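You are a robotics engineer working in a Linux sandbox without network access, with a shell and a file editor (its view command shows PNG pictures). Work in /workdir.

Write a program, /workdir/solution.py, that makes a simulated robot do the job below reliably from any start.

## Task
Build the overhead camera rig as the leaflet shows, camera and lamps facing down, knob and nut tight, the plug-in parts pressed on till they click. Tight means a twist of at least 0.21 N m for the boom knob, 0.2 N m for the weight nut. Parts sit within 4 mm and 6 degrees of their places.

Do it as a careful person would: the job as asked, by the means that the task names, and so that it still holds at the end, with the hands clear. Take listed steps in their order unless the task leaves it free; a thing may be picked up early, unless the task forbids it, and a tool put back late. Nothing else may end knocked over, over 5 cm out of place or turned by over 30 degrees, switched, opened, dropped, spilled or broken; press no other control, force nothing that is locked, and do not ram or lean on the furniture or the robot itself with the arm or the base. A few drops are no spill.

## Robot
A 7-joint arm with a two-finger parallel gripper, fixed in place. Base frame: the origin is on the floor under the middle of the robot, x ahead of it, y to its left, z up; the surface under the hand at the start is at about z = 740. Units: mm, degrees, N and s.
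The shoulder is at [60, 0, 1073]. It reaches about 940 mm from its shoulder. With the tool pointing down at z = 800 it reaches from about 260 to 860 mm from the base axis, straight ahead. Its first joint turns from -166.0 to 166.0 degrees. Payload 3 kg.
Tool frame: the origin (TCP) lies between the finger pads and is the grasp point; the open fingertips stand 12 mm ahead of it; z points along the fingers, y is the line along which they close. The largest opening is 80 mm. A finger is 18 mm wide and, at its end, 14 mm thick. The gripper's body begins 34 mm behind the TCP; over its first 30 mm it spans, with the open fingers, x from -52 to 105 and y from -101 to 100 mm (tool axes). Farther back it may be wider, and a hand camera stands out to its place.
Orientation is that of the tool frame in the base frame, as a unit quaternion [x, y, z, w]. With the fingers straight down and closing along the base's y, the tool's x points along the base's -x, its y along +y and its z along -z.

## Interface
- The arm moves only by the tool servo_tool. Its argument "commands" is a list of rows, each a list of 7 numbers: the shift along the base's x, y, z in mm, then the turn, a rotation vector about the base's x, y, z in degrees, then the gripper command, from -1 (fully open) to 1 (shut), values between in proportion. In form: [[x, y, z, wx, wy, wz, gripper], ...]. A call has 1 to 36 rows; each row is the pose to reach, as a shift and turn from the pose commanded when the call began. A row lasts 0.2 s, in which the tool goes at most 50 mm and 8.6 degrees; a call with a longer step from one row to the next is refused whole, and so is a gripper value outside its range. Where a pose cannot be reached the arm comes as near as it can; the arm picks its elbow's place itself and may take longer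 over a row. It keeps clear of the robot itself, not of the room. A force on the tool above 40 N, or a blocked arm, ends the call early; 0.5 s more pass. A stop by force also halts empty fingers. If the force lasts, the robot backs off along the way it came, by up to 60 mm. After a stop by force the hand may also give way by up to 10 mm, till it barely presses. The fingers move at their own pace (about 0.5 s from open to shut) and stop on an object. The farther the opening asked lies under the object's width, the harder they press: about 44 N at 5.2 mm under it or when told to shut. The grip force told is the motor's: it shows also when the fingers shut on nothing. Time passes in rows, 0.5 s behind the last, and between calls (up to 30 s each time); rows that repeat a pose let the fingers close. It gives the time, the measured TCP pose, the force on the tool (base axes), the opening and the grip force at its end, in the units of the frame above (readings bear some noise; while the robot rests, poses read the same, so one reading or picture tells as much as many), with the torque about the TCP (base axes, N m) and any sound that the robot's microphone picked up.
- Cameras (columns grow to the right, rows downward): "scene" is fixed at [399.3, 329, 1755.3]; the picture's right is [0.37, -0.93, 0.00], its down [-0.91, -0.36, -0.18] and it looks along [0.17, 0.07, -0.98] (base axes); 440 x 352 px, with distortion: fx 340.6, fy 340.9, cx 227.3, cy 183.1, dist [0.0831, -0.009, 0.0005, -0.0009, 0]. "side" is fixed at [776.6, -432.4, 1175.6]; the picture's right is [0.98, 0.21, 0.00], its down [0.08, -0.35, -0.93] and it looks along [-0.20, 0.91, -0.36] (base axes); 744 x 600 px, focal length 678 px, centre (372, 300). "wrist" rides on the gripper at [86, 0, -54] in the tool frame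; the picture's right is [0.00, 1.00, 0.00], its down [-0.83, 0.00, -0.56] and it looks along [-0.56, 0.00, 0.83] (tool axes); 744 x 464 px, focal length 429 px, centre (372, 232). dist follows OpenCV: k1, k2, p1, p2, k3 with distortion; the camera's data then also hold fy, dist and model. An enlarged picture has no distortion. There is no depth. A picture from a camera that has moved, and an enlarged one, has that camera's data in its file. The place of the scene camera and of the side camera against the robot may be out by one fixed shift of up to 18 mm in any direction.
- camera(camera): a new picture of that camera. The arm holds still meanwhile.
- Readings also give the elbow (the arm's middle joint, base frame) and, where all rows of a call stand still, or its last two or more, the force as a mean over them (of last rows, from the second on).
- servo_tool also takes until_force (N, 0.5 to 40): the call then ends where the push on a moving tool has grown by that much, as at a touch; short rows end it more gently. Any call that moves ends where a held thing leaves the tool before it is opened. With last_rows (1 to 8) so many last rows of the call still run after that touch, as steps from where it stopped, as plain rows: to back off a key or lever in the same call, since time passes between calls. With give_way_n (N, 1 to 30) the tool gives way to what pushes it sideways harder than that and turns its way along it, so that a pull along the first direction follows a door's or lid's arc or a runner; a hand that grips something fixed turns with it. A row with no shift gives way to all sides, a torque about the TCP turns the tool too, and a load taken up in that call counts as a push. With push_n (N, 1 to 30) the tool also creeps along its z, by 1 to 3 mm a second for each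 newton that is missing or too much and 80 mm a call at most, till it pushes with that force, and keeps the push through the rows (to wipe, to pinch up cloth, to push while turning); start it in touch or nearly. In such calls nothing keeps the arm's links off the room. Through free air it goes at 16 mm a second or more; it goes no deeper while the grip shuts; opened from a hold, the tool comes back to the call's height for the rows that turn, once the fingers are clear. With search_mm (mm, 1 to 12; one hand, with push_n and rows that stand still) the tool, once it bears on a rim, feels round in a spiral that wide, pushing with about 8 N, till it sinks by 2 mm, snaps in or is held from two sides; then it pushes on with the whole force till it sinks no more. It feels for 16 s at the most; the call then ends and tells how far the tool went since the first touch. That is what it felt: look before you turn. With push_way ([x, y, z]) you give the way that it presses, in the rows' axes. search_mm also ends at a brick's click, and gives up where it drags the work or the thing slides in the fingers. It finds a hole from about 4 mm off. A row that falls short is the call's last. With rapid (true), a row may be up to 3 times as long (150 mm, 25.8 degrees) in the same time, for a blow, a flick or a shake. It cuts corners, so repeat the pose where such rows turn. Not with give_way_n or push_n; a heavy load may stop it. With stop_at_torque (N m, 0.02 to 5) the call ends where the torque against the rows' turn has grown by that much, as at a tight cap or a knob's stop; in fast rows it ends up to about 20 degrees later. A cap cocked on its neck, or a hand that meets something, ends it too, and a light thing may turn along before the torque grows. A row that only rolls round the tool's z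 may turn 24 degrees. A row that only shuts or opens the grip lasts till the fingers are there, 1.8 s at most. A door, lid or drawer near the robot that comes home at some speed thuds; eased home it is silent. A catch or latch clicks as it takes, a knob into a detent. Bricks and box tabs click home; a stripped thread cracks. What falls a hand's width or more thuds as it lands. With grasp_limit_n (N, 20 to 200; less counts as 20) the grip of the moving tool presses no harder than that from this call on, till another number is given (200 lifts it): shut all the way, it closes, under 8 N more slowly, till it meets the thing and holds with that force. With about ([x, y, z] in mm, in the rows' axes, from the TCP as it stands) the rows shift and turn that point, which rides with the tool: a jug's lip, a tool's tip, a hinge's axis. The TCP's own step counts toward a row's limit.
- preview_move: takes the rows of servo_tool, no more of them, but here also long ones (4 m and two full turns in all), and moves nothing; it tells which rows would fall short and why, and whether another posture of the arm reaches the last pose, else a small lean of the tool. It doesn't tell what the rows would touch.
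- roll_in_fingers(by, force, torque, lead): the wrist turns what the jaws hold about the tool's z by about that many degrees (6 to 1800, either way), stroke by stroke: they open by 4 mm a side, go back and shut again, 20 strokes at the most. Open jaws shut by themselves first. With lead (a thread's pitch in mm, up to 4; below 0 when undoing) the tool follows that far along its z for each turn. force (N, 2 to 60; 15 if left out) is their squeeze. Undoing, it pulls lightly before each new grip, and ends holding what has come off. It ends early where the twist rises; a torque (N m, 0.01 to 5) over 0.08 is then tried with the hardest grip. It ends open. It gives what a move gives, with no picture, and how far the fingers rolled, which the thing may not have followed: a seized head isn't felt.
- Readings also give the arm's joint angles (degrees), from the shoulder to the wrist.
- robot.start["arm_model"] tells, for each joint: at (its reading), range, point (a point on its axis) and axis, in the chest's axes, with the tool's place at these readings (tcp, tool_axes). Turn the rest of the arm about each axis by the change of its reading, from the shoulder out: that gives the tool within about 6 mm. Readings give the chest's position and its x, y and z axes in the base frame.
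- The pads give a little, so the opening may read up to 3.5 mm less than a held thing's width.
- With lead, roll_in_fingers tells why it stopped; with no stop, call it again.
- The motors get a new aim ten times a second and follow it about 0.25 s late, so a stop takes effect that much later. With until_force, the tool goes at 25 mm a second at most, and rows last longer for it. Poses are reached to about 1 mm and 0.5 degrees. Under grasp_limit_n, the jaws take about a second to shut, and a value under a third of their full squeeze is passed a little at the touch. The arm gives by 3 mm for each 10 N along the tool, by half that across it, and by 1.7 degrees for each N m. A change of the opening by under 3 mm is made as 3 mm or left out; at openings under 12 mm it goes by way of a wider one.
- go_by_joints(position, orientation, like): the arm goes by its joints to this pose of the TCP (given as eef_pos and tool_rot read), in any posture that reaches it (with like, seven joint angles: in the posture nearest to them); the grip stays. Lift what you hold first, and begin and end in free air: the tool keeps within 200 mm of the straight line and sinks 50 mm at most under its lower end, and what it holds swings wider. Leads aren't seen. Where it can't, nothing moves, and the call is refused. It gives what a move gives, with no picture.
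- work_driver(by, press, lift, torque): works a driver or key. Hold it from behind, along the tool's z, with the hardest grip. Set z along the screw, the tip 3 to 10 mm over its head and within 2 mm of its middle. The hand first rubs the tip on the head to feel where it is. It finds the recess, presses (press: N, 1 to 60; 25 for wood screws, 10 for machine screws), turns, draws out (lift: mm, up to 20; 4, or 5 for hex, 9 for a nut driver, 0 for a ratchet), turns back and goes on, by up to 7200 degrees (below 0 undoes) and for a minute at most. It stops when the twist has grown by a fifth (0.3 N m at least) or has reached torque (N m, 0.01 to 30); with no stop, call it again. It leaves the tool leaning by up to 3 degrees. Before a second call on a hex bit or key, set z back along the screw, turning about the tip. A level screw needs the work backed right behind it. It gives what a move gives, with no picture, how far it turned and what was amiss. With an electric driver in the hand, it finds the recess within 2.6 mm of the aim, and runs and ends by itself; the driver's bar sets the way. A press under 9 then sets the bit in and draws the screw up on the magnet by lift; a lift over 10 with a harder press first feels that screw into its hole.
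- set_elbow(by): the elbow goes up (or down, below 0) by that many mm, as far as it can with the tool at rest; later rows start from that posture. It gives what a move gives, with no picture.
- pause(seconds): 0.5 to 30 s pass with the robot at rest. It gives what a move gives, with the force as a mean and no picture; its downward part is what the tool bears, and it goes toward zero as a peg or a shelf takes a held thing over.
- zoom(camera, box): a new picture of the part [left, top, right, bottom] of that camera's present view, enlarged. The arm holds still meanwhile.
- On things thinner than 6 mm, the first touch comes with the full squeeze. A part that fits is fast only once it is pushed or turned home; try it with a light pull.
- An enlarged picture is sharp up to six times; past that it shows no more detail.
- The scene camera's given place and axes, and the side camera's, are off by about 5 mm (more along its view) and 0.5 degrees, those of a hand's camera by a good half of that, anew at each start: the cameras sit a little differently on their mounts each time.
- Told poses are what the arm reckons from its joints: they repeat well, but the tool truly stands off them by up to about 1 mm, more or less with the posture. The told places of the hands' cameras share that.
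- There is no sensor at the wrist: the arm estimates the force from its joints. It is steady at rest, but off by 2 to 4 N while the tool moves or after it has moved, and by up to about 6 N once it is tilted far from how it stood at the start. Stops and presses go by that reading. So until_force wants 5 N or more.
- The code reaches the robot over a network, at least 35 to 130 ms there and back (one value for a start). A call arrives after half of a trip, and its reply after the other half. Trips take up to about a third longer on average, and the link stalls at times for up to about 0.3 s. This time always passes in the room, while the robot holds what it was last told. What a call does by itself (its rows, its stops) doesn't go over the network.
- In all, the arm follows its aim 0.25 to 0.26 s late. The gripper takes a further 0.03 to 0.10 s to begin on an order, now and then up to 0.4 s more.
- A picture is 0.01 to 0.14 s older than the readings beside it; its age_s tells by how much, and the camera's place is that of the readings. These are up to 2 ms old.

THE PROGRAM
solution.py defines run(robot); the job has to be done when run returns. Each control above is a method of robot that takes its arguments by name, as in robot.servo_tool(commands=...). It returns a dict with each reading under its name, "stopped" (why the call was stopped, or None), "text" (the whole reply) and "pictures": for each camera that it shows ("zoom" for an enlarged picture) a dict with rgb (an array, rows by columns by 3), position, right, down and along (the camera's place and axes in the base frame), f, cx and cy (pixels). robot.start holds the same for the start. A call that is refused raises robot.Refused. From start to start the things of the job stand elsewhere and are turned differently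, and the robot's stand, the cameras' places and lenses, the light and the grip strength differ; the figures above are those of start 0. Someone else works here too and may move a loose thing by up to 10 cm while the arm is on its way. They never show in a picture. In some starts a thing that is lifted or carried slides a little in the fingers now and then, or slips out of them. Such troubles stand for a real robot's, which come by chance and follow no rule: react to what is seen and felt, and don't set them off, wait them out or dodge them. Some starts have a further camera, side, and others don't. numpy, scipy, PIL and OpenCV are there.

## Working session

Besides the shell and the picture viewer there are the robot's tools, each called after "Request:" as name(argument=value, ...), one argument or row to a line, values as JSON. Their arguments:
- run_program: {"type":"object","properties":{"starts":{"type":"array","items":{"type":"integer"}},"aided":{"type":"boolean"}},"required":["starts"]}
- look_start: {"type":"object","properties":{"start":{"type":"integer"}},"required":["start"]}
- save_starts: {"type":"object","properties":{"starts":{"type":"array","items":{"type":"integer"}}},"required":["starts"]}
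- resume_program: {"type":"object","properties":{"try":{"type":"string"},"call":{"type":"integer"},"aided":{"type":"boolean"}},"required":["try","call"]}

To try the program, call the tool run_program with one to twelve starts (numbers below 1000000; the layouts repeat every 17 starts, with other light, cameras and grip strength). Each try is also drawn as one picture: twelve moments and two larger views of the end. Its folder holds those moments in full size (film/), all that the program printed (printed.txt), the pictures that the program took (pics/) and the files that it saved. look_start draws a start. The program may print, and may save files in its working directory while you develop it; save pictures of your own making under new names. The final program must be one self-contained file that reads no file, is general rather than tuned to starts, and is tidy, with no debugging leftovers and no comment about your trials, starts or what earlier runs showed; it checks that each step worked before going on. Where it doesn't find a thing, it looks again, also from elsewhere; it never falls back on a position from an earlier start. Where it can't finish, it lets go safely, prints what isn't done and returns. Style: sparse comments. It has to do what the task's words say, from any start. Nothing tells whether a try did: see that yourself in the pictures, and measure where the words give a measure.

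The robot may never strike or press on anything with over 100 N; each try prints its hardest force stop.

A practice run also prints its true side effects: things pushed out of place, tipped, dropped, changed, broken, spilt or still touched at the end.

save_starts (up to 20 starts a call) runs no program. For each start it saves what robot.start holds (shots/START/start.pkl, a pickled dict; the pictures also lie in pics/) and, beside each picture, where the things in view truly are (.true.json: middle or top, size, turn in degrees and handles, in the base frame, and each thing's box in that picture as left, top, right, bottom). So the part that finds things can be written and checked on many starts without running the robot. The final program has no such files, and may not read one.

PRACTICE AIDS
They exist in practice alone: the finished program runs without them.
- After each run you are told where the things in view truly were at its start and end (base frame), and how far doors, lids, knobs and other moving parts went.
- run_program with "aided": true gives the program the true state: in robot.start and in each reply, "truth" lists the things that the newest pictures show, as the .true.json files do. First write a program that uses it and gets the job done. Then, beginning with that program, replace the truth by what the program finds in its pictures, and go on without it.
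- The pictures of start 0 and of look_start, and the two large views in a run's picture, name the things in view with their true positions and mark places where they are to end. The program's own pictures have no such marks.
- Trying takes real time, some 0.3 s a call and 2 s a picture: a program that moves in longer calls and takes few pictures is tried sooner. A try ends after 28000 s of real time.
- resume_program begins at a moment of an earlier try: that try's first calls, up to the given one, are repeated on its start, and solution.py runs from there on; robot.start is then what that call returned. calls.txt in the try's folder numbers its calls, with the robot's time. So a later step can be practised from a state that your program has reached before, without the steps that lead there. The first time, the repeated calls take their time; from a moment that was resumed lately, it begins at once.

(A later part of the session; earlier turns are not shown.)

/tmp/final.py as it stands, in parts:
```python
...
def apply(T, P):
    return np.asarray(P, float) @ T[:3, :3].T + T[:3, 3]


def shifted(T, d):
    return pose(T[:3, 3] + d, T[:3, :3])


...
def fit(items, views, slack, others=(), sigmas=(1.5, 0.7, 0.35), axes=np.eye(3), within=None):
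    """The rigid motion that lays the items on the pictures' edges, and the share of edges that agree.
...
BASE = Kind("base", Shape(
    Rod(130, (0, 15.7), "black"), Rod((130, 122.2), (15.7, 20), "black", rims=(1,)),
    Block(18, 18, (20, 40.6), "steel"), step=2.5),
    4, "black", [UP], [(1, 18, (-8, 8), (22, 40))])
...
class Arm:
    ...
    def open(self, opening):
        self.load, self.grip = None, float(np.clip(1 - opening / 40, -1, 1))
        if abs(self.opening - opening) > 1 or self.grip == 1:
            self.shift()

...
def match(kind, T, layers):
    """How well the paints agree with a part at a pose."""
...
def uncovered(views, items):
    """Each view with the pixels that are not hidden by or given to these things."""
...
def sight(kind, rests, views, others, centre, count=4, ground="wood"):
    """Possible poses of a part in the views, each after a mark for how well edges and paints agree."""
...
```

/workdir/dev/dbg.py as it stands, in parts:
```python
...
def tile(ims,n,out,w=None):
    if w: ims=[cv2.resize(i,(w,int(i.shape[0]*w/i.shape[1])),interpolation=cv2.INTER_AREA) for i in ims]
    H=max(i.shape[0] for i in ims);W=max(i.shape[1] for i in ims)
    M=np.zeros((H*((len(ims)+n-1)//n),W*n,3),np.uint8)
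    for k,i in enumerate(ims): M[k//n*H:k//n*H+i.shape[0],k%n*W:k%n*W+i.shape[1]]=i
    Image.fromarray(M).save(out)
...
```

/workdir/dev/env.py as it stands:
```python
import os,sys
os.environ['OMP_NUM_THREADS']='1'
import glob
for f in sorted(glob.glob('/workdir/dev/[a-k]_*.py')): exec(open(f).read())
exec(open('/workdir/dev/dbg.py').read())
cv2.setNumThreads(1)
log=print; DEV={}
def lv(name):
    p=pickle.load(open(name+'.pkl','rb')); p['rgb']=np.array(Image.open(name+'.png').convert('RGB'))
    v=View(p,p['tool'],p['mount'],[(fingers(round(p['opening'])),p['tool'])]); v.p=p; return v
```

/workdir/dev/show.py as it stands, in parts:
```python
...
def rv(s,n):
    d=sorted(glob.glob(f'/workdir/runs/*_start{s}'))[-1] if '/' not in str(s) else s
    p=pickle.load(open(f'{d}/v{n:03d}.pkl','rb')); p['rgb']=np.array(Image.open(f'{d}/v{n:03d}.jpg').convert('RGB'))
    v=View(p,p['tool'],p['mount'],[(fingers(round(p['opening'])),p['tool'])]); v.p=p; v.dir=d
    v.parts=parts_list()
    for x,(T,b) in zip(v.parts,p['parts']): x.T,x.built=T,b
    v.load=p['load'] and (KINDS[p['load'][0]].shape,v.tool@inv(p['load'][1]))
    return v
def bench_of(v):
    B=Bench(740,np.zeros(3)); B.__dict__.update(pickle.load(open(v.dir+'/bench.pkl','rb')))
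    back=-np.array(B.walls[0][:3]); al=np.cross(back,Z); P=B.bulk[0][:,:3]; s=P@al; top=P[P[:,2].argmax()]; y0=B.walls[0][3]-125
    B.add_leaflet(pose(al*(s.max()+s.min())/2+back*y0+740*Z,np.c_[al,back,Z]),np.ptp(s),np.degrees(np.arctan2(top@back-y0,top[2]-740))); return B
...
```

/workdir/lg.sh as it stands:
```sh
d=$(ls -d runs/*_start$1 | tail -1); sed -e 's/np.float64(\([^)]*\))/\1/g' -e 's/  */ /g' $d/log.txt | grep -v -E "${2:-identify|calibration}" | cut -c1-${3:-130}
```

Request:
run_program(
  starts=[136,137,139,141,143,144,145,147,148,149,150,152],
)

```text
start 136: the program ran to its end; ended at 1540 s after 828 calls; force stops 0; side effects: none; picture: runs/029_start136/film.png
truly, at the start (base frame, mm): rig base middle [610.0, 363.0, 761.0], turned -45.0 degrees; boom arm middle [815.0, 332.0, 768.0], turned -47.0 degrees; counterweight middle [401.0, 604.0, 745.0], turned -43.0 degrees; counterweight middle [596.0, 619.0, 745.0], turned -94.0 degrees; counterweight middle [702.0, 201.0, 745.0], turned -93.0 degrees; small camera middle [683.0, 458.0, 761.0], turned 56.0 degrees; puck lamp middle [410.0, 464.0, 755.0], turned -26.0 degrees; puck lamp middle [442.0, 530.0, 755.0], turned -100.0 degrees; thick pole middle [555.0, 556.0, 753.0], turned 142.0 degrees; thin pole middle [516.0, 488.0, 796.0], turned -12.0 degrees; boom knob middle [803.0, 169.0, 749.0], turned 68.0 degrees; weight nut middle [399.0, 327.0, 748.0], turned -81.0 degrees; camera battery middle [493.0, 228.0, 749.0], turned -137.0 degrees; plug-in microphone middle [474.0, 290.0, 750.0], turned -137.0 degrees; foam windshield middle [612.0, 190.0, 755.0], turned -76.0 degrees
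truly, at the end (base frame, mm): rig base middle [610.0, 363.0, 761.0], turned -45.0 degrees; boom arm middle [640.0, 392.0, 953.0], turned 45.0 degrees; counterweight middle [561.0, 313.0, 964.0], turned -139.0 degrees; counterweight middle [561.0, 313.0, 954.0], turned -109.0 degrees; counterweight middle [562.0, 313.0, 944.0], turned -48.0 degrees; small camera middle [705.0, 458.0, 938.0], turned -134.0 degrees; puck lamp middle [661.0, 503.0, 938.0], turned 109.0 degrees; puck lamp middle [749.0, 415.0, 938.0], turned 19.0 degrees; thick pole middle [610.0, 363.0, 813.0], turned -45.0 degrees; thin pole middle [610.0, 363.0, 902.0], turned -44.0 degrees; boom knob middle [610.0, 363.0, 954.0], turned -137.0 degrees; weight nut middle [561.0, 313.0, 978.0], turned 105.0 degrees; camera battery middle [705.0, 458.0, 965.0], turned -134.0 degrees; plug-in microphone middle [654.0, 407.0, 963.0], turned -44.0 degrees; foam windshield middle [654.0, 407.0, 984.0], turned 15.0 degrees
The rig is built.

start 137: the program ran to its end; ended at 1833 s after 972 calls; force stops 0; side effects: none; picture: runs/029_start137/film.png
truly, at the start (base frame, mm): rig base middle [646.0, 520.0, 761.0], turned 152.0 degrees; boom arm middle [822.0, 324.0, 768.0], turned -44.0 degrees; counterweight middle [432.0, 587.0, 745.0], turned -31.0 degrees; counterweight middle [448.0, 473.0, 745.0], turned -50.0 degrees; counterweight middle [374.0, 450.0, 745.0], turned -141.0 degrees; small camera middle [502.0, 247.0, 761.0], turned -83.0 degrees; puck lamp middle [382.0, 543.0, 755.0], turned -32.0 degrees; puck lamp middle [582.0, 647.0, 755.0], turned 13.0 degrees; thick pole middle [348.0, 351.0, 753.0], turned -34.0 degrees; thin pole middle [499.0, 565.0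, 796.0], turned -51.0 degrees; boom knob middle [762.0, 174.0, 749.0], turned 107.0 degrees; weight nut middle [687.0, 184.0, 748.0], turned -127.0 degrees; camera battery middle [535.0, 333.0, 749.0], turned 133.0 degrees; plug-in microphone middle [659.0, 63.0, 750.0], turned -88.0 degrees; foam windshield middle [797.0, 131.0, 755.0], turned -125.0 degrees
truly, at the end (base frame, mm): rig base middle [581.0, 445.0, 761.0], turned -75.0 degrees; boom arm middle [592.0, 405.0, 953.0], turned -76.0 degrees; counterweight middle [564.0, 514.0, 954.0], turned -63.0 degrees; counterweight middle [564.0, 513.0, 944.0], turned 39.0 degrees; counterweight middle [564.0, 514.0, 964.0], turned -142.0 degrees; small camera middle [615.0, 315.0, 938.0], turned 104.0 degrees; puck lamp middle [555.0, 299.0, 938.0], turned -63.0 degrees; puck lamp middle [674.0, 330.0, 938.0], turned 163.0 degrees; thick pole middle [581.0, 445.0, 813.0], turned -75.0 degrees; thin pole middle [581.0, 445.0, 902.0], turned -75.0 degrees; boom knob middle [581.0, 445.0, 954.0], turned 123.0 degrees; weight nut middle [564.0, 513.0, 978.0], turned -58.0 degrees; camera battery middle [615.0, 314.0, 965.0], turned -76.0 degrees; plug-in microphone middle [596.0, 385.0, 963.0], turned -165.0 degrees; foam windshield middle [597.0, 385.0, 984.0], turned 90.0 degrees
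The rig is built.

start 139: the program ran to its end; ended at 1456 s after 764 calls; force stops 0; side effects: none; picture: runs/029_start139/film.png
truly, at the start (base frame, mm): rig base middle [626.0, -246.0, 761.0], turned -91.0 degrees; boom arm middle [769.0, -401.0, 768.0], turned -95.0 degrees; counterweight middle [603.0, -93.0, 745.0], turned 91.0 degrees; counterweight middle [735.0, -71.0, 745.0], turned 127.0 degrees; counterweight middle [571.0, 20.0, 745.0], turned -162.0 degrees; small camera middle [519.0, -104.0, 761.0], turned -7.0 degrees; puck lamp middle [622.0, 99.0, 755.0], turned 118.0 degrees; puck lamp middle [691.0, 48.0, 755.0], turned 97.0 degrees; thick pole middle [760.0, -161.0, 753.0], turned 177.0 degrees; thin pole middle [804.0, 0.0, 796.0], turned -124.0 degrees; boom knob middle [513.0, -483.0, 749.0], turned 175.0 degrees; weight nut middle [590.0, -37.0, 748.0], turned -160.0 degrees; camera battery middle [585.0, -389.0, 749.0], turned 13.0 degrees; plug-in microphone middle [453.0, -289.0, 750.0], turned -168.0 degrees; foam windshield middle [605.0, -532.0, 755.0], turned 61.0 degrees
truly, at the end (base frame, mm): rig base middle [626.0, -246.0, 761.0], turned -91.0 degrees; boom arm middle [584.0, -246.0, 953.0], turned 179.0 degrees; counterweight middle [696.0, -249.0, 944.0], turned 41.0 degrees; counterweight middle [696.0, -249.0, 954.0], turned -130.0 degrees; counterweight middle [696.0, -249.0, 964.0], turned -106.0 degrees; small camera middle [492.0, -244.0, 938.0], turned -1.0 degrees; puck lamp middle [493.0, -182.0, 938.0], turned -94.0 degrees; puck lamp middle [490.0, -306.0, 938.0], turned -84.0 degrees; thick pole middle [626.0, -246.0, 813.0], turned -91.0 degrees; thin pole middle [625.0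, -246.0, 902.0], turned -1.0 degrees; boom knob middle [625.0, -246.0, 954.0], turned -38.0 degrees; weight nut middle [696.0, -248.0, 978.0], turned 174.0 degrees; camera battery middle [491.0, -244.0, 965.0], turned 179.0 degrees; plug-in microphone middle [564.0, -245.0, 963.0], turned -33.0 degrees; foam windshield middle [564.0, -245.0, 984.0], turned 27.0 degrees
The rig is built.

start 141: the program ran to its end; ended at 1532 s after 763 calls; force stops 0; side effects: none; picture: runs/029_start141/film.png
truly, at the start (base frame, mm): rig base middle [765.0, -23.0, 761.0], turned -68.0 degrees; boom arm middle [755.0, -262.0, 768.0], turned -90.0 degrees; counterweight middle [618.0, 19.0, 745.0], turned -132.0 degrees; counterweight middle [364.0, 44.0, 745.0], turned 17.0 degrees; counterweight middle [553.0, 98.0, 745.0], turned 92.0 degrees; small camera middle [584.0, -72.0, 761.0], turned 129.0 degrees; puck lamp middle [713.0, 179.0, 755.0], turned -27.0 degrees; puck lamp middle [835.0, 138.0, 755.0], turned -173.0 degrees; thick pole middle [531.0, 219.0, 753.0], turned -164.0 degrees; thin pole middle [705.0, 116.0, 796.0], turned -69.0 degrees; boom knob middle [541.0, -235.0, 749.0], turned 119.0 degrees; weight nut middle [640.0, 108.0, 748.0], turned 91.0 degrees; camera battery middle [516.0, -374.0, 749.0], turned -178.0 degrees; plug-in microphone middle [460.0, -83.0, 750.0], turned 51.0 degrees; foam windshield middle [662.0, -491.0, 755.0], turned -147.0 degrees
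truly, at the end (base frame, mm): rig base middle [765.0, -22.0, 761.0], turned -68.0 degrees; boom arm middle [779.0, -61.0, 953.0], turned -69.0 degrees; counterweight middle [740.0, 43.0, 944.0], turned 5.0 degrees; counterweight middle [739.0, 44.0, 964.0], turned 95.0 degrees; counterweight middle [739.0, 43.0, 954.0], turned 6.0 degrees; small camera middle [813.0, -148.0, 938.0], turned 111.0 degrees; puck lamp middle [754.0, -170.0, 938.0], turned -151.0 degrees; puck lamp middle [870.0, -126.0, 938.0], turned -136.0 degrees; thick pole middle [765.0, -22.0, 813.0], turned -158.0 degrees; thin pole middle [765.0, -22.0, 902.0], turned -159.0 degrees; boom knob middle [765.0, -22.0, 954.0], turned 51.0 degrees; weight nut middle [739.0, 44.0, 978.0], turned 144.0 degrees; camera battery middle [813.0, -148.0, 965.0], turned 110.0 degrees; plug-in microphone middle [787.0, -80.0, 963.0], turned 141.0 degrees; foam windshield middle [787.0, -80.0, 984.0], turned 52.0 degrees
The rig is built.

start 143: the program ran to its end; ended at 1768 s after 877 calls; force stops 0; side effects: none; picture: runs/029_start143/film.png
truly, at the start (base frame, mm): rig base middle [588.0, 286.0, 761.0], turned 51.0 degrees; boom arm middle [810.0, 354.0, 768.0], turned -47.0 degrees; counterweight middle [418.0, 192.0, 745.0], turned 39.0 degrees; counterweight middle [483.0, 384.0, 745.0], turned 114.0 degrees; counterweight middle [671.0, 472.0, 745.0], turned 4.0 degrees; small camera middle [845.0, 37.0, 761.0], turned -11.0 degrees; puck lamp middle [417.0, 558.0, 755.0], turned -48.0 degrees; puck lamp middle [394.0, 490.0, 755.0], turned -163.0 degrees; thick pole middle [583.0, 539.0, 753.0], turned -164.0 degrees; thin pole middle [474.0, 587.0, 796.0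], turned -76.0 degrees; boom knob middle [926.0, 167.0, 749.0], turned 86.0 degrees; weight nut middle [324.0, 358.0, 748.0], turned -71.0 degrees; camera battery middle [800.0, 162.0, 749.0], turned -172.0 degrees; plug-in microphone middle [607.0, 111.0, 750.0], turned -90.0 degrees; foam windshield middle [647.0, 194.0, 755.0], turned -68.0 degrees
truly, at the end (base frame, mm): rig base middle [589.0, 287.0, 761.0], turned 52.0 degrees; boom arm middle [564.0, 253.0, 953.0], turned -127.0 degrees; counterweight middle [630.0, 343.0, 964.0], turned 61.0 degrees; counterweight middle [630.0, 343.0, 944.0], turned 95.0 degrees; counterweight middle [630.0, 343.0, 954.0], turned -111.0 degrees; small camera middle [507.0, 179.0, 938.0], turned 53.0 degrees; puck lamp middle [458.0, 216.0, 938.0], turned -85.0 degrees; puck lamp middle [557.0, 142.0, 938.0], turned -171.0 degrees; thick pole middle [589.0, 287.0, 813.0], turned -37.0 degrees; thin pole middle [589.0, 287.0, 902.0], turned -37.0 degrees; boom knob middle [588.0, 287.0, 954.0], turned -12.0 degrees; weight nut middle [631.0, 343.0, 978.0], turned -59.0 degrees; camera battery middle [507.0, 179.0, 965.0], turned -127.0 degrees; plug-in microphone middle [552.0, 237.0, 963.0], turned 17.0 degrees; foam windshield middle [552.0, 237.0, 984.0], turned -32.0 degrees
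The rig is built.

start 144: the program ran to its end; ended at 1567 s after 850 calls; force stops 0; side effects: none; picture: runs/029_start144/film.png
truly, at the start (base frame, mm): rig base middle [292.0, -610.0, 761.0], turned -135.0 degrees; boom arm middle [297.0, -801.0, 768.0], turned -134.0 degrees; counterweight middle [415.0, -490.0, 745.0], turned -156.0 degrees; counterweight middle [503.0, -648.0, 745.0], turned -9.0 degrees; counterweight middle [250.0, -417.0, 745.0], turned -41.0 degrees; small camera middle [90.0, -652.0, 761.0], turned 148.0 degrees; puck lamp middle [531.0, -424.0, 755.0], turned 161.0 degrees; puck lamp middle [524.0, -556.0, 755.0], turned 19.0 degrees; thick pole middle [473.0, -703.0, 753.0], turned -152.0 degrees; thin pole middle [593.0, -469.0, 796.0], turned -105.0 degrees; boom knob middle [149.0, -715.0, 749.0], turned -127.0 degrees; weight nut middle [632.0, -576.0, 748.0], turned -29.0 degrees; camera battery middle [92.0, -780.0, 749.0], turned -145.0 degrees; plug-in microphone middle [219.0, -686.0, 750.0], turned -28.0 degrees; foam windshield middle [-9.0, -753.0, 755.0], turned 117.0 degrees
truly, at the end (base frame, mm): rig base middle [292.0, -610.0, 761.0], turned -135.0 degrees; boom arm middle [322.0, -639.0, 953.0], turned -45.0 degrees; counterweight middle [243.0, -561.0, 944.0], turned 174.0 degrees; counterweight middle [242.0, -560.0, 964.0], turned -9.0 degrees; counterweight middle [242.0, -560.0, 954.0], turned -176.0 degrees; small camera middle [387.0, -705.0, 938.0], turned 135.0 degrees; puck lamp middle [344.0, -749.0, 938.0], turned -79.0 degrees; puck lamp middle [431.0, -660.0, 938.0], turned -11.0 degrees; thick pole middle [292.0, -610.0, 813.0], turned 45.0 degrees; thin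 pole middle [292.0, -610.0, 902.0], turned -135.0 degrees; boom knob middle [292.0, -610.0, 954.0], turned 23.0 degrees; weight nut middle [242.0, -561.0, 978.0], turned 96.0 degrees; camera battery middle [387.0, -705.0, 965.0], turned -45.0 degrees; plug-in microphone middle [336.0, -654.0, 963.0], turned 133.0 degrees; foam windshield middle [336.0, -654.0, 984.0], turned 116.0 degrees
The rig is built.

start 145: the program ran to its end; ended at 52 s after 36 calls; force stops 0; side effects: none; picture: runs/029_start145/film.png
truly, at the start (base frame, mm): rig base middle [861.0, -19.0, 761.0], turned 91.0 degrees; boom arm middle [848.0, -235.0, 768.0], turned -86.0 degrees; counterweight middle [649.0, 11.0, 745.0], turned -132.0 degrees; counterweight middle [672.0, -107.0, 745.0], turned -178.0 degrees; counterweight middle [541.0, 93.0, 745.0], turned -21.0 degrees; small camera middle [626.0, -204.0, 761.0], turned -98.0 degrees; puck lamp middle [656.0, 143.0, 755.0], turned 130.0 degrees; puck lamp middle [521.0, -187.0, 755.0], turned 13.0 degrees; thick pole middle [747.0, 132.0, 753.0], turned -93.0 degrees; thin pole middle [810.0, 82.0, 796.0], turned -100.0 degrees; boom knob middle [626.0, -443.0, 749.0], turned -34.0 degrees; weight nut middle [871.0, 146.0, 748.0], turned -90.0 degrees; camera battery middle [558.0, -320.0, 749.0], turned -78.0 degrees; plug-in microphone middle [738.0, -508.0, 750.0], turned 91.0 degrees; foam windshield middle [683.0, -305.0, 755.0], turned 43.0 degrees
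truly, at the end (base frame, mm): rig base middle [861.0, -19.0, 761.0], turned 91.0 degrees; boom arm middle [848.0, -235.0, 768.0], turned -86.0 degrees; counterweight middle [649.0, 11.0, 745.0], turned -132.0 degrees; counterweight middle [672.0, -107.0, 745.0], turned -178.0 degrees; counterweight middle [541.0, 93.0, 745.0], turned -21.0 degrees; small camera middle [626.0, -204.0, 761.0], turned -98.0 degrees; puck lamp middle [656.0, 143.0, 755.0], turned 130.0 degrees; puck lamp middle [521.0, -187.0, 755.0], turned 13.0 degrees; thick pole middle [747.0, 132.0, 753.0], turned -93.0 degrees; thin pole middle [810.0, 82.0, 796.0], turned -100.0 degrees; boom knob middle [626.0, -443.0, 749.0], turned -34.0 degrees; weight nut middle [871.0, 146.0, 748.0], turned -90.0 degrees; camera battery middle [558.0, -320.0, 749.0], turned -78.0 degrees; plug-in microphone middle [738.0, -508.0, 750.0], turned 91.0 degrees; foam windshield middle [683.0, -305.0, 755.0], turned 43.0 degrees
Stopped: the leaflet or the base is not to be seen.
Not done: base, thick pole, thin pole, boom, boom knob, counterweight, counterweight, counterweight, weight nut, camera, battery, lamp, lamp, microphone, windshield

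start 147: the program ran to its end; ended at 1778 s after 911 calls; force stops 0; side effects: none; picture: runs/029_start147/film.png
truly, at the start (base frame, mm): rig base middle [608.0, -197.0, 761.0], turned -87.0 degrees; boom arm middle [758.0, -302.0, 768.0], turned -90.0 degrees; counterweight middle [477.0, -319.0, 745.0], turned 139.0 degrees; counterweight middle [556.0, -38.0, 745.0], turned -2.0 degrees; counterweight middle [469.0, -147.0, 745.0], turned -127.0 degrees; small camera middle [697.0, -33.0, 761.0], turned 178.0 degrees; puck lamp middle [789.0, 31.0, 755.0], turned -71.0 degrees; puck lamp middle [404.0, -58.0, 755.0], turned 105.0 degrees; thick pole middle [632.0, 49.0, 753.0], turned 145.0 degrees; thin pole middle [761.0, 137.0, 796.0], turned -125.0 degrees; boom knob middle [609.0, -366.0, 749.0], turned 52.0 degrees; weight nut middle [675.0, 156.0, 748.0], turned -27.0 degrees; camera battery middle [684.0, -534.0, 749.0], turned -13.0 degrees; plug-in microphone middle [619.0, -474.0, 750.0], turned -87.0 degrees; foam windshield middle [568.0, -483.0, 755.0], turned -95.0 degrees
truly, at the end (base frame, mm): rig base middle [603.0, -196.0, 761.0], turned -90.0 degrees; boom arm middle [645.0, -195.0, 953.0], turned 1.0 degrees; counterweight middle [533.0, -197.0, 964.0], turned 96.0 degrees; counterweight middle [533.0, -197.0, 954.0], turned -175.0 degrees; counterweight middle [532.0, -197.0, 944.0], turned -24.0 degrees; small camera middle [737.0, -194.0, 939.0], turned -179.0 degrees; puck lamp middle [739.0, -256.0, 938.0], turned 34.0 degrees; puck lamp middle [736.0, -130.0, 938.0], turned 46.0 degrees; thick pole middle [603.0, -196.0, 813.0], turned -89.0 degrees; thin pole middle [603.0, -196.0, 902.0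], turned -179.0 degrees; boom knob middle [603.0, -196.0, 954.0], turned 41.0 degrees; weight nut middle [533.0, -197.0, 978.0], turned 38.0 degrees; camera battery middle [737.0, -194.0, 965.0], turned 2.0 degrees; plug-in microphone middle [665.0, -194.0, 963.0], turned -78.0 degrees; foam windshield middle [665.0, -194.0, 984.0], turned -49.0 degrees
The rig is built.

start 148: the program ran to its end; ended at 1572 s after 819 calls; force stops 0; side effects: none; picture: runs/029_start148/film.png
truly, at the start (base frame, mm): rig base middle [545.0, 402.0, 761.0], turned -42.0 degrees; boom arm middle [717.0, 449.0, 768.0], turned -48.0 degrees; counterweight middle [397.0, 354.0, 745.0], turned 98.0 degrees; counterweight middle [485.0, 235.0, 745.0], turned 22.0 degrees; counterweight middle [589.0, 249.0, 745.0], turned 17.0 degrees; small camera middle [726.0, 123.0, 761.0], turned 164.0 degrees; puck lamp middle [377.0, 611.0, 755.0], turned -160.0 degrees; puck lamp middle [433.0, 792.0, 755.0], turned -70.0 degrees; thick pole middle [522.0, 666.0, 753.0], turned 46.0 degrees; thin pole middle [369.0, 693.0, 796.0], turned -35.0 degrees; boom knob middle [614.0, 603.0, 749.0], turned 98.0 degrees; weight nut middle [650.0, 279.0, 748.0], turned -79.0 degrees; camera battery middle [498.0, 548.0, 749.0], turned 134.0 degrees; plug-in microphone middle [396.0, 194.0, 750.0], turned 13.0 degrees; foam windshield middle [629.0, 202.0, 755.0], turned 176.0 degrees
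truly, at the end (base frame, mm): rig base middle [545.0, 402.0, 761.0], turned -42.0 degrees; boom arm middle [574.0, 433.0, 953.0], turned 47.0 degrees; counterweight middle [498.0, 351.0, 944.0], turned -80.0 degrees; counterweight middle [498.0, 350.0, 964.0], turned 40.0 degrees; counterweight middle [497.0, 350.0, 954.0], turned 80.0 degrees; small camera middle [636.0, 502.0, 938.0], turned -133.0 degrees; puck lamp middle [591.0, 543.0, 938.0], turned -7.0 degrees; puck lamp middle [682.0, 459.0, 938.0], turned -4.0 degrees; thick pole middle [545.0, 402.0, 813.0], turned -42.0 degrees; thin pole middle [545.0, 402.0, 902.0], turned -132.0 degrees; boom knob middle [545.0, 402.0, 954.0], turned -160.0 degrees; weight nut middle [498.0, 350.0, 978.0], turned -101.0 degrees; camera battery middle [636.0, 502.0, 965.0], turned -133.0 degrees; plug-in microphone middle [587.0, 447.0, 963.0], turned -42.0 degrees; foam windshield middle [587.0, 447.0, 984.0], turned 147.0 degrees
The rig is built.

start 149: the program ran to its end; ended at 1525 s after 794 calls; force stops 0; side effects: none; picture: runs/029_start149/film.png
truly, at the start (base frame, mm): rig base middle [638.0, -225.0, 761.0], turned -90.0 degrees; boom arm middle [758.0, -352.0, 768.0], turned -90.0 degrees; counterweight middle [757.0, -169.0, 745.0], turned -93.0 degrees; counterweight middle [819.0, 18.0, 745.0], turned -26.0 degrees; counterweight middle [451.0, 68.0, 745.0], turned -113.0 degrees; small camera middle [465.0, -254.0, 761.0], turned 164.0 degrees; puck lamp middle [690.0, -87.0, 755.0], turned -112.0 degrees; puck lamp middle [433.0, -174.0, 755.0], turned -28.0 degrees; thick pole middle [675.0, 41.0, 753.0], turned 135.0 degrees; thin pole middle [756.0,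 44.0, 796.0], turned -92.0 degrees; boom knob middle [561.0, -356.0, 749.0], turned 12.0 degrees; weight nut middle [594.0, -93.0, 748.0], turned 121.0 degrees; camera battery middle [544.0, -92.0, 749.0], turned 101.0 degrees; plug-in microphone middle [703.0, -593.0, 750.0], turned 135.0 degrees; foam windshield middle [491.0, -179.0, 755.0], turned 172.0 degrees
truly, at the end (base frame, mm): rig base middle [637.0, -225.0, 761.0], turned -90.0 degrees; boom arm middle [679.0, -225.0, 953.0], turned 0.0 degrees; counterweight middle [568.0, -224.0, 944.0], turned 156.0 degrees; counterweight middle [567.0, -224.0, 954.0], turned 49.0 degrees; counterweight middle [567.0, -224.0, 964.0], turned -144.0 degrees; small camera middle [772.0, -225.0, 938.0], turned 180.0 degrees; puck lamp middle [772.0, -163.0, 938.0], turned -145.0 degrees; puck lamp middle [771.0, -287.0, 938.0], turned -58.0 degrees; thick pole middle [637.0, -225.0, 813.0], turned 90.0 degrees; thin pole middle [638.0, -225.0, 902.0], turned 180.0 degrees; boom knob middle [638.0, -225.0, 954.0], turned -62.0 degrees; weight nut middle [567.0, -224.0, 978.0], turned 114.0 degrees; camera battery middle [772.0, -225.0, 965.0], turned 179.0 degrees; plug-in microphone middle [699.0, -225.0, 963.0], turned -91.0 degrees; foam windshield middle [699.0, -225.0, 984.0], turned -125.0 degrees
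The rig is built.

start 150: the program ran to its end; ended at 1858 s after 987 calls; force stops 0; side effects: none; picture: runs/029_start150/film.png
truly, at the start (base frame, mm): rig base middle [576.0, -210.0, 761.0], turned -13.0 degrees; boom arm middle [758.0, -302.0, 768.0], turned -90.0 degrees; counterweight middle [788.0, -110.0, 745.0], turned 155.0 degrees; counterweight middle [440.0, 68.0, 745.0], turned 30.0 degrees; counterweight middle [425.0, -68.0, 745.0], turned 165.0 degrees; small camera middle [538.0, -71.0, 761.0], turned 13.0 degrees; puck lamp middle [696.0, -111.0, 755.0], turned 5.0 degrees; puck lamp middle [583.0, 36.0, 755.0], turned 71.0 degrees; thick pole middle [853.0, 103.0, 753.0], turned 140.0 degrees; thin pole middle [652.0, 59.0, 796.0], turned -128.0 degrees; boom knob middle [638.0, -498.0, 749.0], turned -38.0 degrees; weight nut middle [826.0, -31.0, 748.0], turned -7.0 degrees; camera battery middle [478.0, -413.0, 749.0], turned 47.0 degrees; plug-in microphone middle [559.0, -418.0, 750.0], turned 163.0 degrees; foam windshield middle [809.0, -467.0, 755.0], turned 105.0 degrees
truly, at the end (base frame, mm): rig base middle [576.0, -191.0, 761.0], turned -13.0 degrees; boom arm middle [617.0, -200.0, 953.0], turned -12.0 degrees; counterweight middle [507.0, -177.0, 954.0], turned 11.0 degrees; counterweight middle [507.0, -177.0, 964.0], turned 32.0 degrees; counterweight middle [507.0, -177.0, 944.0], turned -162.0 degrees; small camera middle [707.0, -220.0, 938.0], turned -12.0 degrees; puck lamp middle [721.0, -158.0, 938.0], turned -68.0 degrees; puck lamp middle [695.0, -280.0, 938.0], turned 165.0 degrees; thick pole middle [576.0, -191.0, 813.0], turned -102.0 degrees; thin pole middle [576.0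, -191.0, 902.0], turned -102.0 degrees; boom knob middle [576.0, -192.0, 954.0], turned 26.0 degrees; weight nut middle [507.0, -177.0, 978.0], turned 106.0 degrees; camera battery middle [707.0, -220.0, 965.0], turned -11.0 degrees; plug-in microphone middle [636.0, -204.0, 963.0], turned -96.0 degrees; foam windshield middle [636.0, -204.0, 984.0], turned -24.0 degrees
The rig is built.

start 152: the program ran to its end; ended at 1702 s after 888 calls; force stops 0; side effects: none; picture: runs/029_start152/film.png
truly, at the start (base frame, mm): rig base middle [575.0, 398.0, 761.0], turned -45.0 degrees; boom arm middle [746.0, 410.0, 768.0], turned -45.0 degrees; counterweight middle [262.0, 340.0, 745.0], turned 138.0 degrees; counterweight middle [560.0, 530.0, 745.0], turned -44.0 degrees; counterweight middle [382.0, 476.0, 745.0], turned -179.0 degrees; small camera middle [515.0, 281.0, 761.0], turned 43.0 degrees; puck lamp middle [440.0, 668.0, 755.0], turned 176.0 degrees; puck lamp middle [345.0, 541.0, 755.0], turned 87.0 degrees; thick pole middle [617.0, 618.0, 753.0], turned 3.0 degrees; thin pole middle [490.0, 601.0, 796.0], turned -75.0 degrees; boom knob middle [582.0, 252.0, 749.0], turned -178.0 degrees; weight nut middle [457.0, 558.0, 748.0], turned -5.0 degrees; camera battery middle [563.0, 108.0, 749.0], turned -125.0 degrees; plug-in microphone middle [648.0, 263.0, 750.0], turned 152.0 degrees; foam windshield middle [745.0, 126.0, 755.0], turned -129.0 degrees
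truly, at the end (base frame, mm): rig base middle [575.0, 398.0, 761.0], turned -45.0 degrees; boom arm middle [605.0, 428.0, 953.0], turned 45.0 degrees; counterweight middle [525.0, 349.0, 964.0], turned 78.0 degrees; counterweight middle [525.0, 349.0, 944.0], turned 30.0 degrees; counterweight middle [525.0, 349.0, 954.0], turned 45.0 degrees; small camera middle [671.0, 493.0, 938.0], turned 45.0 degrees; puck lamp middle [714.0, 449.0, 938.0], turned 101.0 degrees; puck lamp middle [627.0, 536.0, 938.0], turned -124.0 degrees; thick pole middle [575.0, 398.0, 813.0], turned -45.0 degrees; thin pole middle [575.0, 398.0, 902.0], turned 45.0 degrees; boom knob middle [575.0, 398.0, 954.0], turned 167.0 degrees; weight nut middle [525.0, 349.0, 978.0], turned 106.0 degrees; camera battery middle [671.0, 493.0, 965.0], turned -135.0 degrees; plug-in microphone middle [619.0, 442.0, 963.0], turned -74.0 degrees; foam windshield middle [619.0, 442.0, 984.0], turned -24.0 degrees
The rig is built.
```

```bash
cd /workdir; cat runs/029_start145/log.txt | cut -c1-150; python3 - <<'E'
import sys; sys.argv=[0]; __name__='x'; exec(open('/workdir/dev/show.py').read())
tile([rv(145,n).rgb for n in (2,3,4,5,9,11)],3,'/tmp/m.png',460)
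E
```

```text
18|5 identify base [np.float64(0.33), np.float64(0.12)]
31|8 identify base [np.float64(0.33), np.float64(0.15), np.float64(0.14)]
43|11 identify base [np.float64(0.35), np.float64(0.13), np.float64(0.12)]
52|12 END cpu 7
```

View /tmp/m.png

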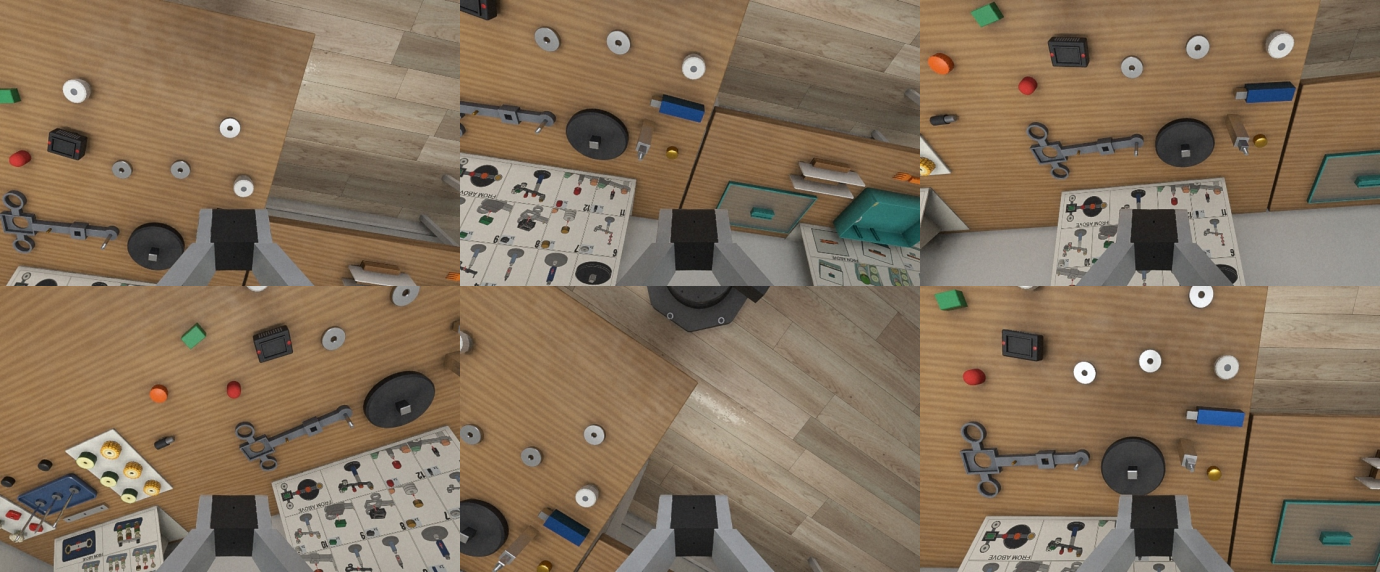

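```bash
cd /workdir && for f in runs/02[5679]_start*/log.txt; do grep -m1 "identify base" $f | sed -e 's/np.float64(\([^)]*\))/\1/g' -e 's/.*base //' | tr -d ' \n'; done; echo; python3 dev/stats.py 025 029; cat > /tmp/y.py <<'E'
import sys; sys.argv=[0]; __name__='x'; exec(open('/workdir/dev/show.py').read())
V=[rv(145,n) for n in range(1,6)]; B=bench_of(V[0])
m,T=max(sight(BASE,[shifted(BASE.rests[0],740*Z)],V,B.boards,B.centre),key=lambda f:f[0]); print(m,T[:3,3],match(BASE,T,uncovered(V,B.boards)))
for v in V:
    D,s=fit([(BASE.shape,T)],[v],(5,5,5,.01,.01,2),sigmas=(4,2,1)); print(round(s,2),apply(D,T[:3,3])-T[:3,3])
E
python3 /tmp/y.py
```

```text
[0.59,0.2,0.19][0.61,0.14,0.11][0.62,0.16,0.13][0.71,0.11,0.1][0.64,0.19,0.19][0.63,0.19,0.17][0.42,0.12,0.12][0.6][0.63,0.22,0.19][0.43,0.1][0.56,0.11,0.11][0.41,0.19,0.12][0.62,0.19,0.19][0.64,0.17,0.16][0.58][0.52,0.21,0.17][0.6,0.16,0.13][0.7,0.1,0.1][0.54,0.14,0.13][0.58,0.13][0.44,0.13,0.13][0.63][0.62,0.2,0.16][0.51,0.21,0.17][0.59,0.15,0.12][0.71,0.11,0.1][0.57,0.13][0.44,0.14,0.13][0.57,0.19,0.13][0.5,0.18,0.12][0.42,0.14,0.14][0.63,0.12][0.45,0.2,0.12][0.45,0.12,0.12][0.63,0.19,0.18][0.46,0.23,0.12][0.51,0.14,0.14][0.66,0.12,0.11][0.7,0.19,0.15][0.52,0.2,0.13][0.33,0.12][0.46,0.12][0.66,0.22][0.62,0.11][0.41,0.12,0.1][0.45,0.2,0.15]
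              ident   examine  examineP      grip     gauge     track       aim     judge    judgeP        dz
base        .33/.57   .77/.83   .82/.89 17.90/17.90   .76/.78                                                  
boom        .58/.65   .59/.79   .72/.83 19.50/31.70   .17/.81   .42/.61   .22/.58   .69/.81   .90/.91  -1.3/0.2
thick pol   .49/.68   .80/.87   .00/.89 26.90/27.00   .50/.95   .16/.75   .00/.70   .84/.88   .00/.65  -0.5/0.4
camera      .51/.59   .58/.65   .71/.82 42.20/42.40   .60/.64   .59/.72   .45/.55   .57/.72   .58/.90  -0.7/1.4
boom knob   .44/.74   .15/.84   .00/.85 31.00/31.30   .68/.83   .58/.70   .00/.69   .81/.85   .77/.83  -0.7/0.2
battery     .60/.70   .57/.69   .71/.89 22.90/23.00   .60/.74   .62/.69   .46/.58   .48/.61   .70/.90  -0.6/2.9
windshiel   .61/.78   .06/.81   .00/.90 17.90/18.45   .16/.66   .57/.67   .00/.53   .68/.81   .89/.93   0.1/1.6
counterwe   .75/.82   .04/.71   .00/.96 .00/38.70   .72/.80   .62/.73   .53/.71   .73/.79   .82/.95   0.0/1.7
lamp        .56/.66   .62/.77   .75/.86 38.20/38.40   .46/.76   .58/.72   .42/.64   .58/.71   .65/.82  -0.4/2.9
weight nu   .52/.72   .09/.79   .00/.88 .00/25.60   .68/.82   .64/.75   .54/.70   .79/.82   .81/.85  -0.7/0.5
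microphon   .53/.72   .06/.87   .00/.88 18.40/18.60   .70/.86   .65/.76   .51/.64   .79/.90   .26/.94  -0.3/1.5
thin pole   .59/.66   .67/.78   .87/.95 22.20/22.40   .52/.77   .60/.72   .69/.79   .79/.85   .89/.94  -0.2/1.5
0.33327533019830513 [861.04 -22.   739.51] 0.8403912506165273
0.71 [ 6.32  0.99 -8.31]
0.59 [ 4.41  2.71 -8.47]
0.74 [ 5.84  3.01 -7.68]
0.75 [ 6.53  1.6  -6.91]
0.74 [ 7.22 -0.28 -6.89]
```

```bash
cd /workdir && for s in 136 137 139 141 143 144 147 148 149 150 152; do echo "== $s $(tail -1 runs/029_start$s/log.txt)"; sh lg.sh $s | grep -E "TROUBLE|gone|shove|elbow|thud|felt|judge.*False" | cut -c1-100 | head -7; done
```

```text
== 136 1540|165 END cpu 82
255|25 TROUBLE the thick pole does not go in [614. 362. 851.] 27.0 43.9
278|29 felt [0.7 0.3 0. ]
355|39 felt [-1. -0.3 0. ]
435|49 felt [-1. -0.3 0. ]
867|92 elbow off [ 33. -2. 11. 142. 1. 40. 44.] [ 60. -1. -16. 142. -1. 40. 44.]
890|96 elbow off [ 34. -1. 10. 142. 0. 40. 44.] [ 54. -1. -10. 142. -1. 40. 44.]
939|99 felt [-0.6 -2.5 0. ]
== 137 1833|195 END cpu 165
310|35 felt [ 1.2 -0.7 0. ]
400|45 felt [ 1.2 -0.7 0. ]
864|90 TROUBLE the fingers missed the weight nut [686. 185. 760.] 41.5 0.2
870|91 TROUBLE the weight nut is not where it was [686. 184. 820.] 41.5 0.0
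1155|111 elbow off [ 25. -0. -1. 138. 23. 40. 89.] [ 12. -0. 12. 139. 23. 40. 90.]
1185|115 elbow off [ 16. 2. 15. 128. 3. 53. 17.] [ 39. 1. -7. 129. 4. 53. 16.]
1219|121 shove battery [-114.6 -80.4 0. ] 48 [555.7 352.6 763.6]
== 139 1456|160 END cpu 88
281|40 TROUBLE the boom knob is not where it was [ 513. -484. 820.] 46.8 0.1
798|93 felt [-1.5 1.8 0. ]
1009|100 elbow off [ 24. -0. -48. 123. 0. 57. 67.] [ 61. -0. -86. 123. -0. 57. 67.]
1151|120 elbow off [ 3. -1. -36. 126. -0. 55. 104.] [ 17. -2. -50. 126. -1. 55. 104.]
1356|143 felt [-1.5 1.8 0. ]
== 141 1532|151 END cpu 85
149|15 felt [-1. -0.3 0. ]
383|45 felt [-3.1 0.3 0. ]
841|85 felt [-1.5 1.8 0. ]
== 143 1768|186 END cpu 171
33|7 elbow off [ 30. 1. -1. 142. -0. 28. 1.] [ 45. 1. -16. 142. 1. 28. -0.]
59|9 shove boom [-35.8 -27.3 0. ] 35 [845.1 352.2 758.3]
235|19 elbow off [ 4. 52. 2. 94. -26. -12. -162.] [ 3. 51. 6. 96. -11. -11. -178.]
790|74 elbow off [ 7. -36. 36. 169. 21. 30. 22.] [-10. -46. 56. 167. 46. 39. 4.]
833|78 reply stopped in row 3: the held thing left the tool; the commanded pose is now the measured 
833|78 TROUBLE the counterweight slipped out of the fingers [374. 272. 989.] 0.0 33.8
848|79 elbow off [ 18. -0. 22. 131. -0. 75. -0.] [-11. -1. 51. 130. 0. 75. -0.]
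== 144 1567|182 END cpu 139
199|19 shove thick pole [-23.2 38.6 0. ] 30 [ 494.1 -727.8 762.3]
== 147 1778|173 END cpu 109
35|7 elbow off [-19. -2. -1. 146. -0. 28. 0.] [-30. -2. 10. 146. 1. 27. -0.]
305|36 felt [-0.6 -2.5 0. ]
573|49 elbow off [ -8. -2. 12. 155. 17. -4. -146.] [ 4. -2. -0. 155. 12. -4. -142.]
593|52 TROUBLE the counterweight slipped out of the fingers [ 473. -150. 774.] 0.0 28.1
756|65 TROUBLE the counterweight does not go in [ 537. -199. 1005.] 37.6 37.1
777|66 elbow off [-30. 1. 2. 126. 7. 54. 25.] [ 10. 1. -37. 126. 8. 54. 24.]
809|69 felt [-1.7 0.1 0. ]
== 148 1572|175 END cpu 98
223|21 TROUBLE the thick pole does not go in [548. 399. 857.] 25.9 44.5
272|25 elbow off [ 57. 4. 10. 146. -2. 25. 1.] [ 69. 4. -2. 146. 0. 25. -0.]
780|76 elbow off [ 48. -2. -1. 137. -0. 45. -148.] [ 58. -2. -12. 137. -1. 45. -148.]
972|106 elbow off [ -1. -3. 36. 131. 2. 51. -164.] [ 10. -2. 25. 131. 1. 51. -163.]
975|107 elbow off [ 2. 1. 38. 127. -0. 52. -156.] [ -25. 2. 66. 127. -2. 52. -156.]
== 149 1525|177 END cpu 150
170|18 TROUBLE the thick pole slipped out of the fingers [664. 53. 884.] 0.0 22.8
360|48 TROUBLE the boom slipped out of the fingers [ 748. -315. 820.] 0.0 32.0
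810|88 elbow off [ -25. 3. 4. 125. -1. 53. -110.] [ -12. 3. -9. 125. 0. 52. -110.]
1122|113 elbow off [-44. -3. 12. 140. 1. 43. -18.] [-56. -3. 24. 140. 2. 43. -18.]
1470|168 elbow off [ 20. -0. -36. 114. -12. 56. 34.] [ -4. -1. -12. 114. -11. 56. 33.]
== 150 1858|187 END cpu 139
151|20 TROUBLE the rig is not where it was [ 496. -284. 1206.] 27.0 39.2
310|44 felt [ 1.2 -0.7 0. ]
325|45 elbow off [ -95. 0. 64. 128. -0. 51. -198.] [ -85. 0. 54. 128. -0. 51. -198.]
409|57 elbow off [ -0. 1. -32. 126. -1. 53. -170.] [ -18. 0. -14. 126. -1. 53. -169.]
412|57 elbow off [ -27. 4. -2. 127. 0. 50. -167.] [ -38. 4. 10. 126. -1. 50. -166.]
461|59 felt [-3.1 0.3 0. ]
678|67 elbow off [-46. 4. 13. 124. -2. 54. -49.] [-58. 4. 25. 124. -2. 53. -48.]
== 152 1702|190 END cpu 139
250|26 felt [ 1.2 -0.7 0. ]
361|43 TROUBLE the boom slipped out of the fingers [697. 31. 816.] 0.0 29.6
762|73 elbow off [ 44. -0. -1. 133. -7. 33. -162.] [ 7. -1. 36. 133. -5. 33. -163.]
808|77 elbow off [ 43. 1. -6. 132. -4. 33. -170.] [ 76. 1. -38. 131. -3. 33. -170.]
812|77 elbow off [ 43. 0. -6. 131. -4. 34. -170.] [ 109. 1. -71. 131. -3. 33. -170.]
879|89 elbow off [ 42. -1. 18. 157. 1. 23. -16.] [ 72. -1. -13. 157. -0. 24. -16.]
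990|106 felt [-0.2 -1.9 0. ]
```

```bash
cd /workdir && sh lg.sh 136 'identify|examine' 120 | awk -F'|' '$1<=300' | grep -v "^4[0-9]|" | tail -22; echo; sh lg.sh 148 'identify|examine' 120 | awk -F'|' '$1>=140 && $1<=270'; grep -h calibration runs/029_start1{36,48}/log.txt | cut -c1-100; grep -c felt runs/025_start*/log.txt | cut -d: -f2 | tr '\n' ' '
```

```text
156|17 gauge 0.83 0.89 [ 0.1 0. -0. ] [-0. 0.1 0. ]
165|17 press 5 [-4.7 -2.3 5.8] [ 0.6 0.4 -0.1] 
169|18 fetch thick pole [(5.0, 45), (3.0, 45)] [ 3.8 0. 57.8]
191|20 grip thick pole 27 27.0 44.1 [-2. 2.7 -2.8]
191|21 gauge 0.97 1.03 [0.6 0.5 0. ] [-0.1 0.1 0.6]
204|24 gauge 0.93 0.99 [0. 0. 0.2] [ 0.1 -0.8 -0.3]
204|24 track 0.88 [0.4 0.6]
204|24 aim 0.76 [-0. -0.1 0.4] [0.1 0.1 0.2]
206|25 gauge 0.92 0.98 [0.1 0. 0.1] [ 0. -0.3 -0. ]
216|25 press 8 [-2.9 -2.7 9.4] [ 0.1 -0.1 19.7] 
219|25 press 12 [-4.6 -3.1 13.8] [ 0.2 -0.1 19.6] 
255|25 TROUBLE the thick pole does not go in [614. 362. 851.] 27.0 43.9
262|28 gauge 0.96 1.02 [-0. 0. 0.1] [ 0. -0.3 -0.1]
262|28 track 0.85 [0.2 0.3]
262|28 aim 0.75 [-0.1 -0.1 0.4] [0.1 0.1 0.2]
263|29 gauge 0.94 1.0 [0.1 0. 0. ] [ 0. -0.1 -0. ]
272|29 press 8 [-3.1 -2.4 8.6] [-0.5 0.1 19.5] 
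275|29 press 12 [-4.2 -2.9 13. ] [-0.4 0.2 19.5] 
278|29 felt [0.7 0.3 0. ]
289|29 press 11 [-6. -6.8 11.4] [-1. -0.3 0.8] 
292|29 reply None snap
292|29 press 31 [-4.7 -3.7 20.3] [-0.7 -1.1 -0.4] snap

157|16 grip thick pole 27 27.0 45.5 [0.2 1.4 0.9]
157|17 gauge 0.84 0.98 [ 0.6 0.2 -1.8] [-0.2 -0.2 0.3]
172|20 gauge 0.2 0.5 [ 1.4 -1.8 5.9] [-0.3 7.6 -1.8]
172|20 track 0.89 [0.4 0.8]
172|20 aim 0.82 [-0.2 0.1 0.4] [0.1 0.1 0.4]
174|21 gauge 0.2 0.6 [-2.8 -1.5 0.7] [-0.2 -4.1 -0.9]
183|21 press 8 [-1.2 -0.9 9.2] [ 0.2 -0.1 21.1] 
186|21 press 12 [-2.9 -2. 13.8] [ 0.6 -0. 21. ] 
223|21 TROUBLE the thick pole does not go in [548. 399. 857.] 25.9 44.5
261|24 track 0.7 [0.8 0. ]
31|8 calibration 9 [ 1.4  0.4 -1.2  0.2 -0.2  0.   0.1 -0.1  0.7] 0.42504496675499653
31|8 calibration 9 [ 0.3  0.1 -0.3  0.  -0.   0.  -0.1 -0.   0.6] 0.3428456264736861
52|8 calibration 9 [ 0.1  0.  -0.3  0.  -0.   0.   0.   0.   0.4] 0.32741579318426944
52|8 calibration 9 [ 0.   0.  -0.   0.  -0.   0.   0.   0.   0.1] 0.32536949724965747
40|9 calibration 9 [ 2.1  1.1 -0.6 -0.2  0.1 -0.1 -3.2  0.1 -0. ] 0.36348174998322846
40|9 calibration 9 [ 0.1 -0.1 -0.3 -0.   0.  -0.   0.  -0.   0.1] 0.3743916375845252
59|9 calibration 9 [ 0.  -0.  -0.1 -0.  -0.  -0.   0.   0.   0. ] 0.3690349814701708
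59|9 calibration 9 [ 0. -0. -0. -0. -0. -0.  0. -0. -0.] 0.3692996241826384
0 1 0 2 1 0 0 0 3 0 2 1 
```

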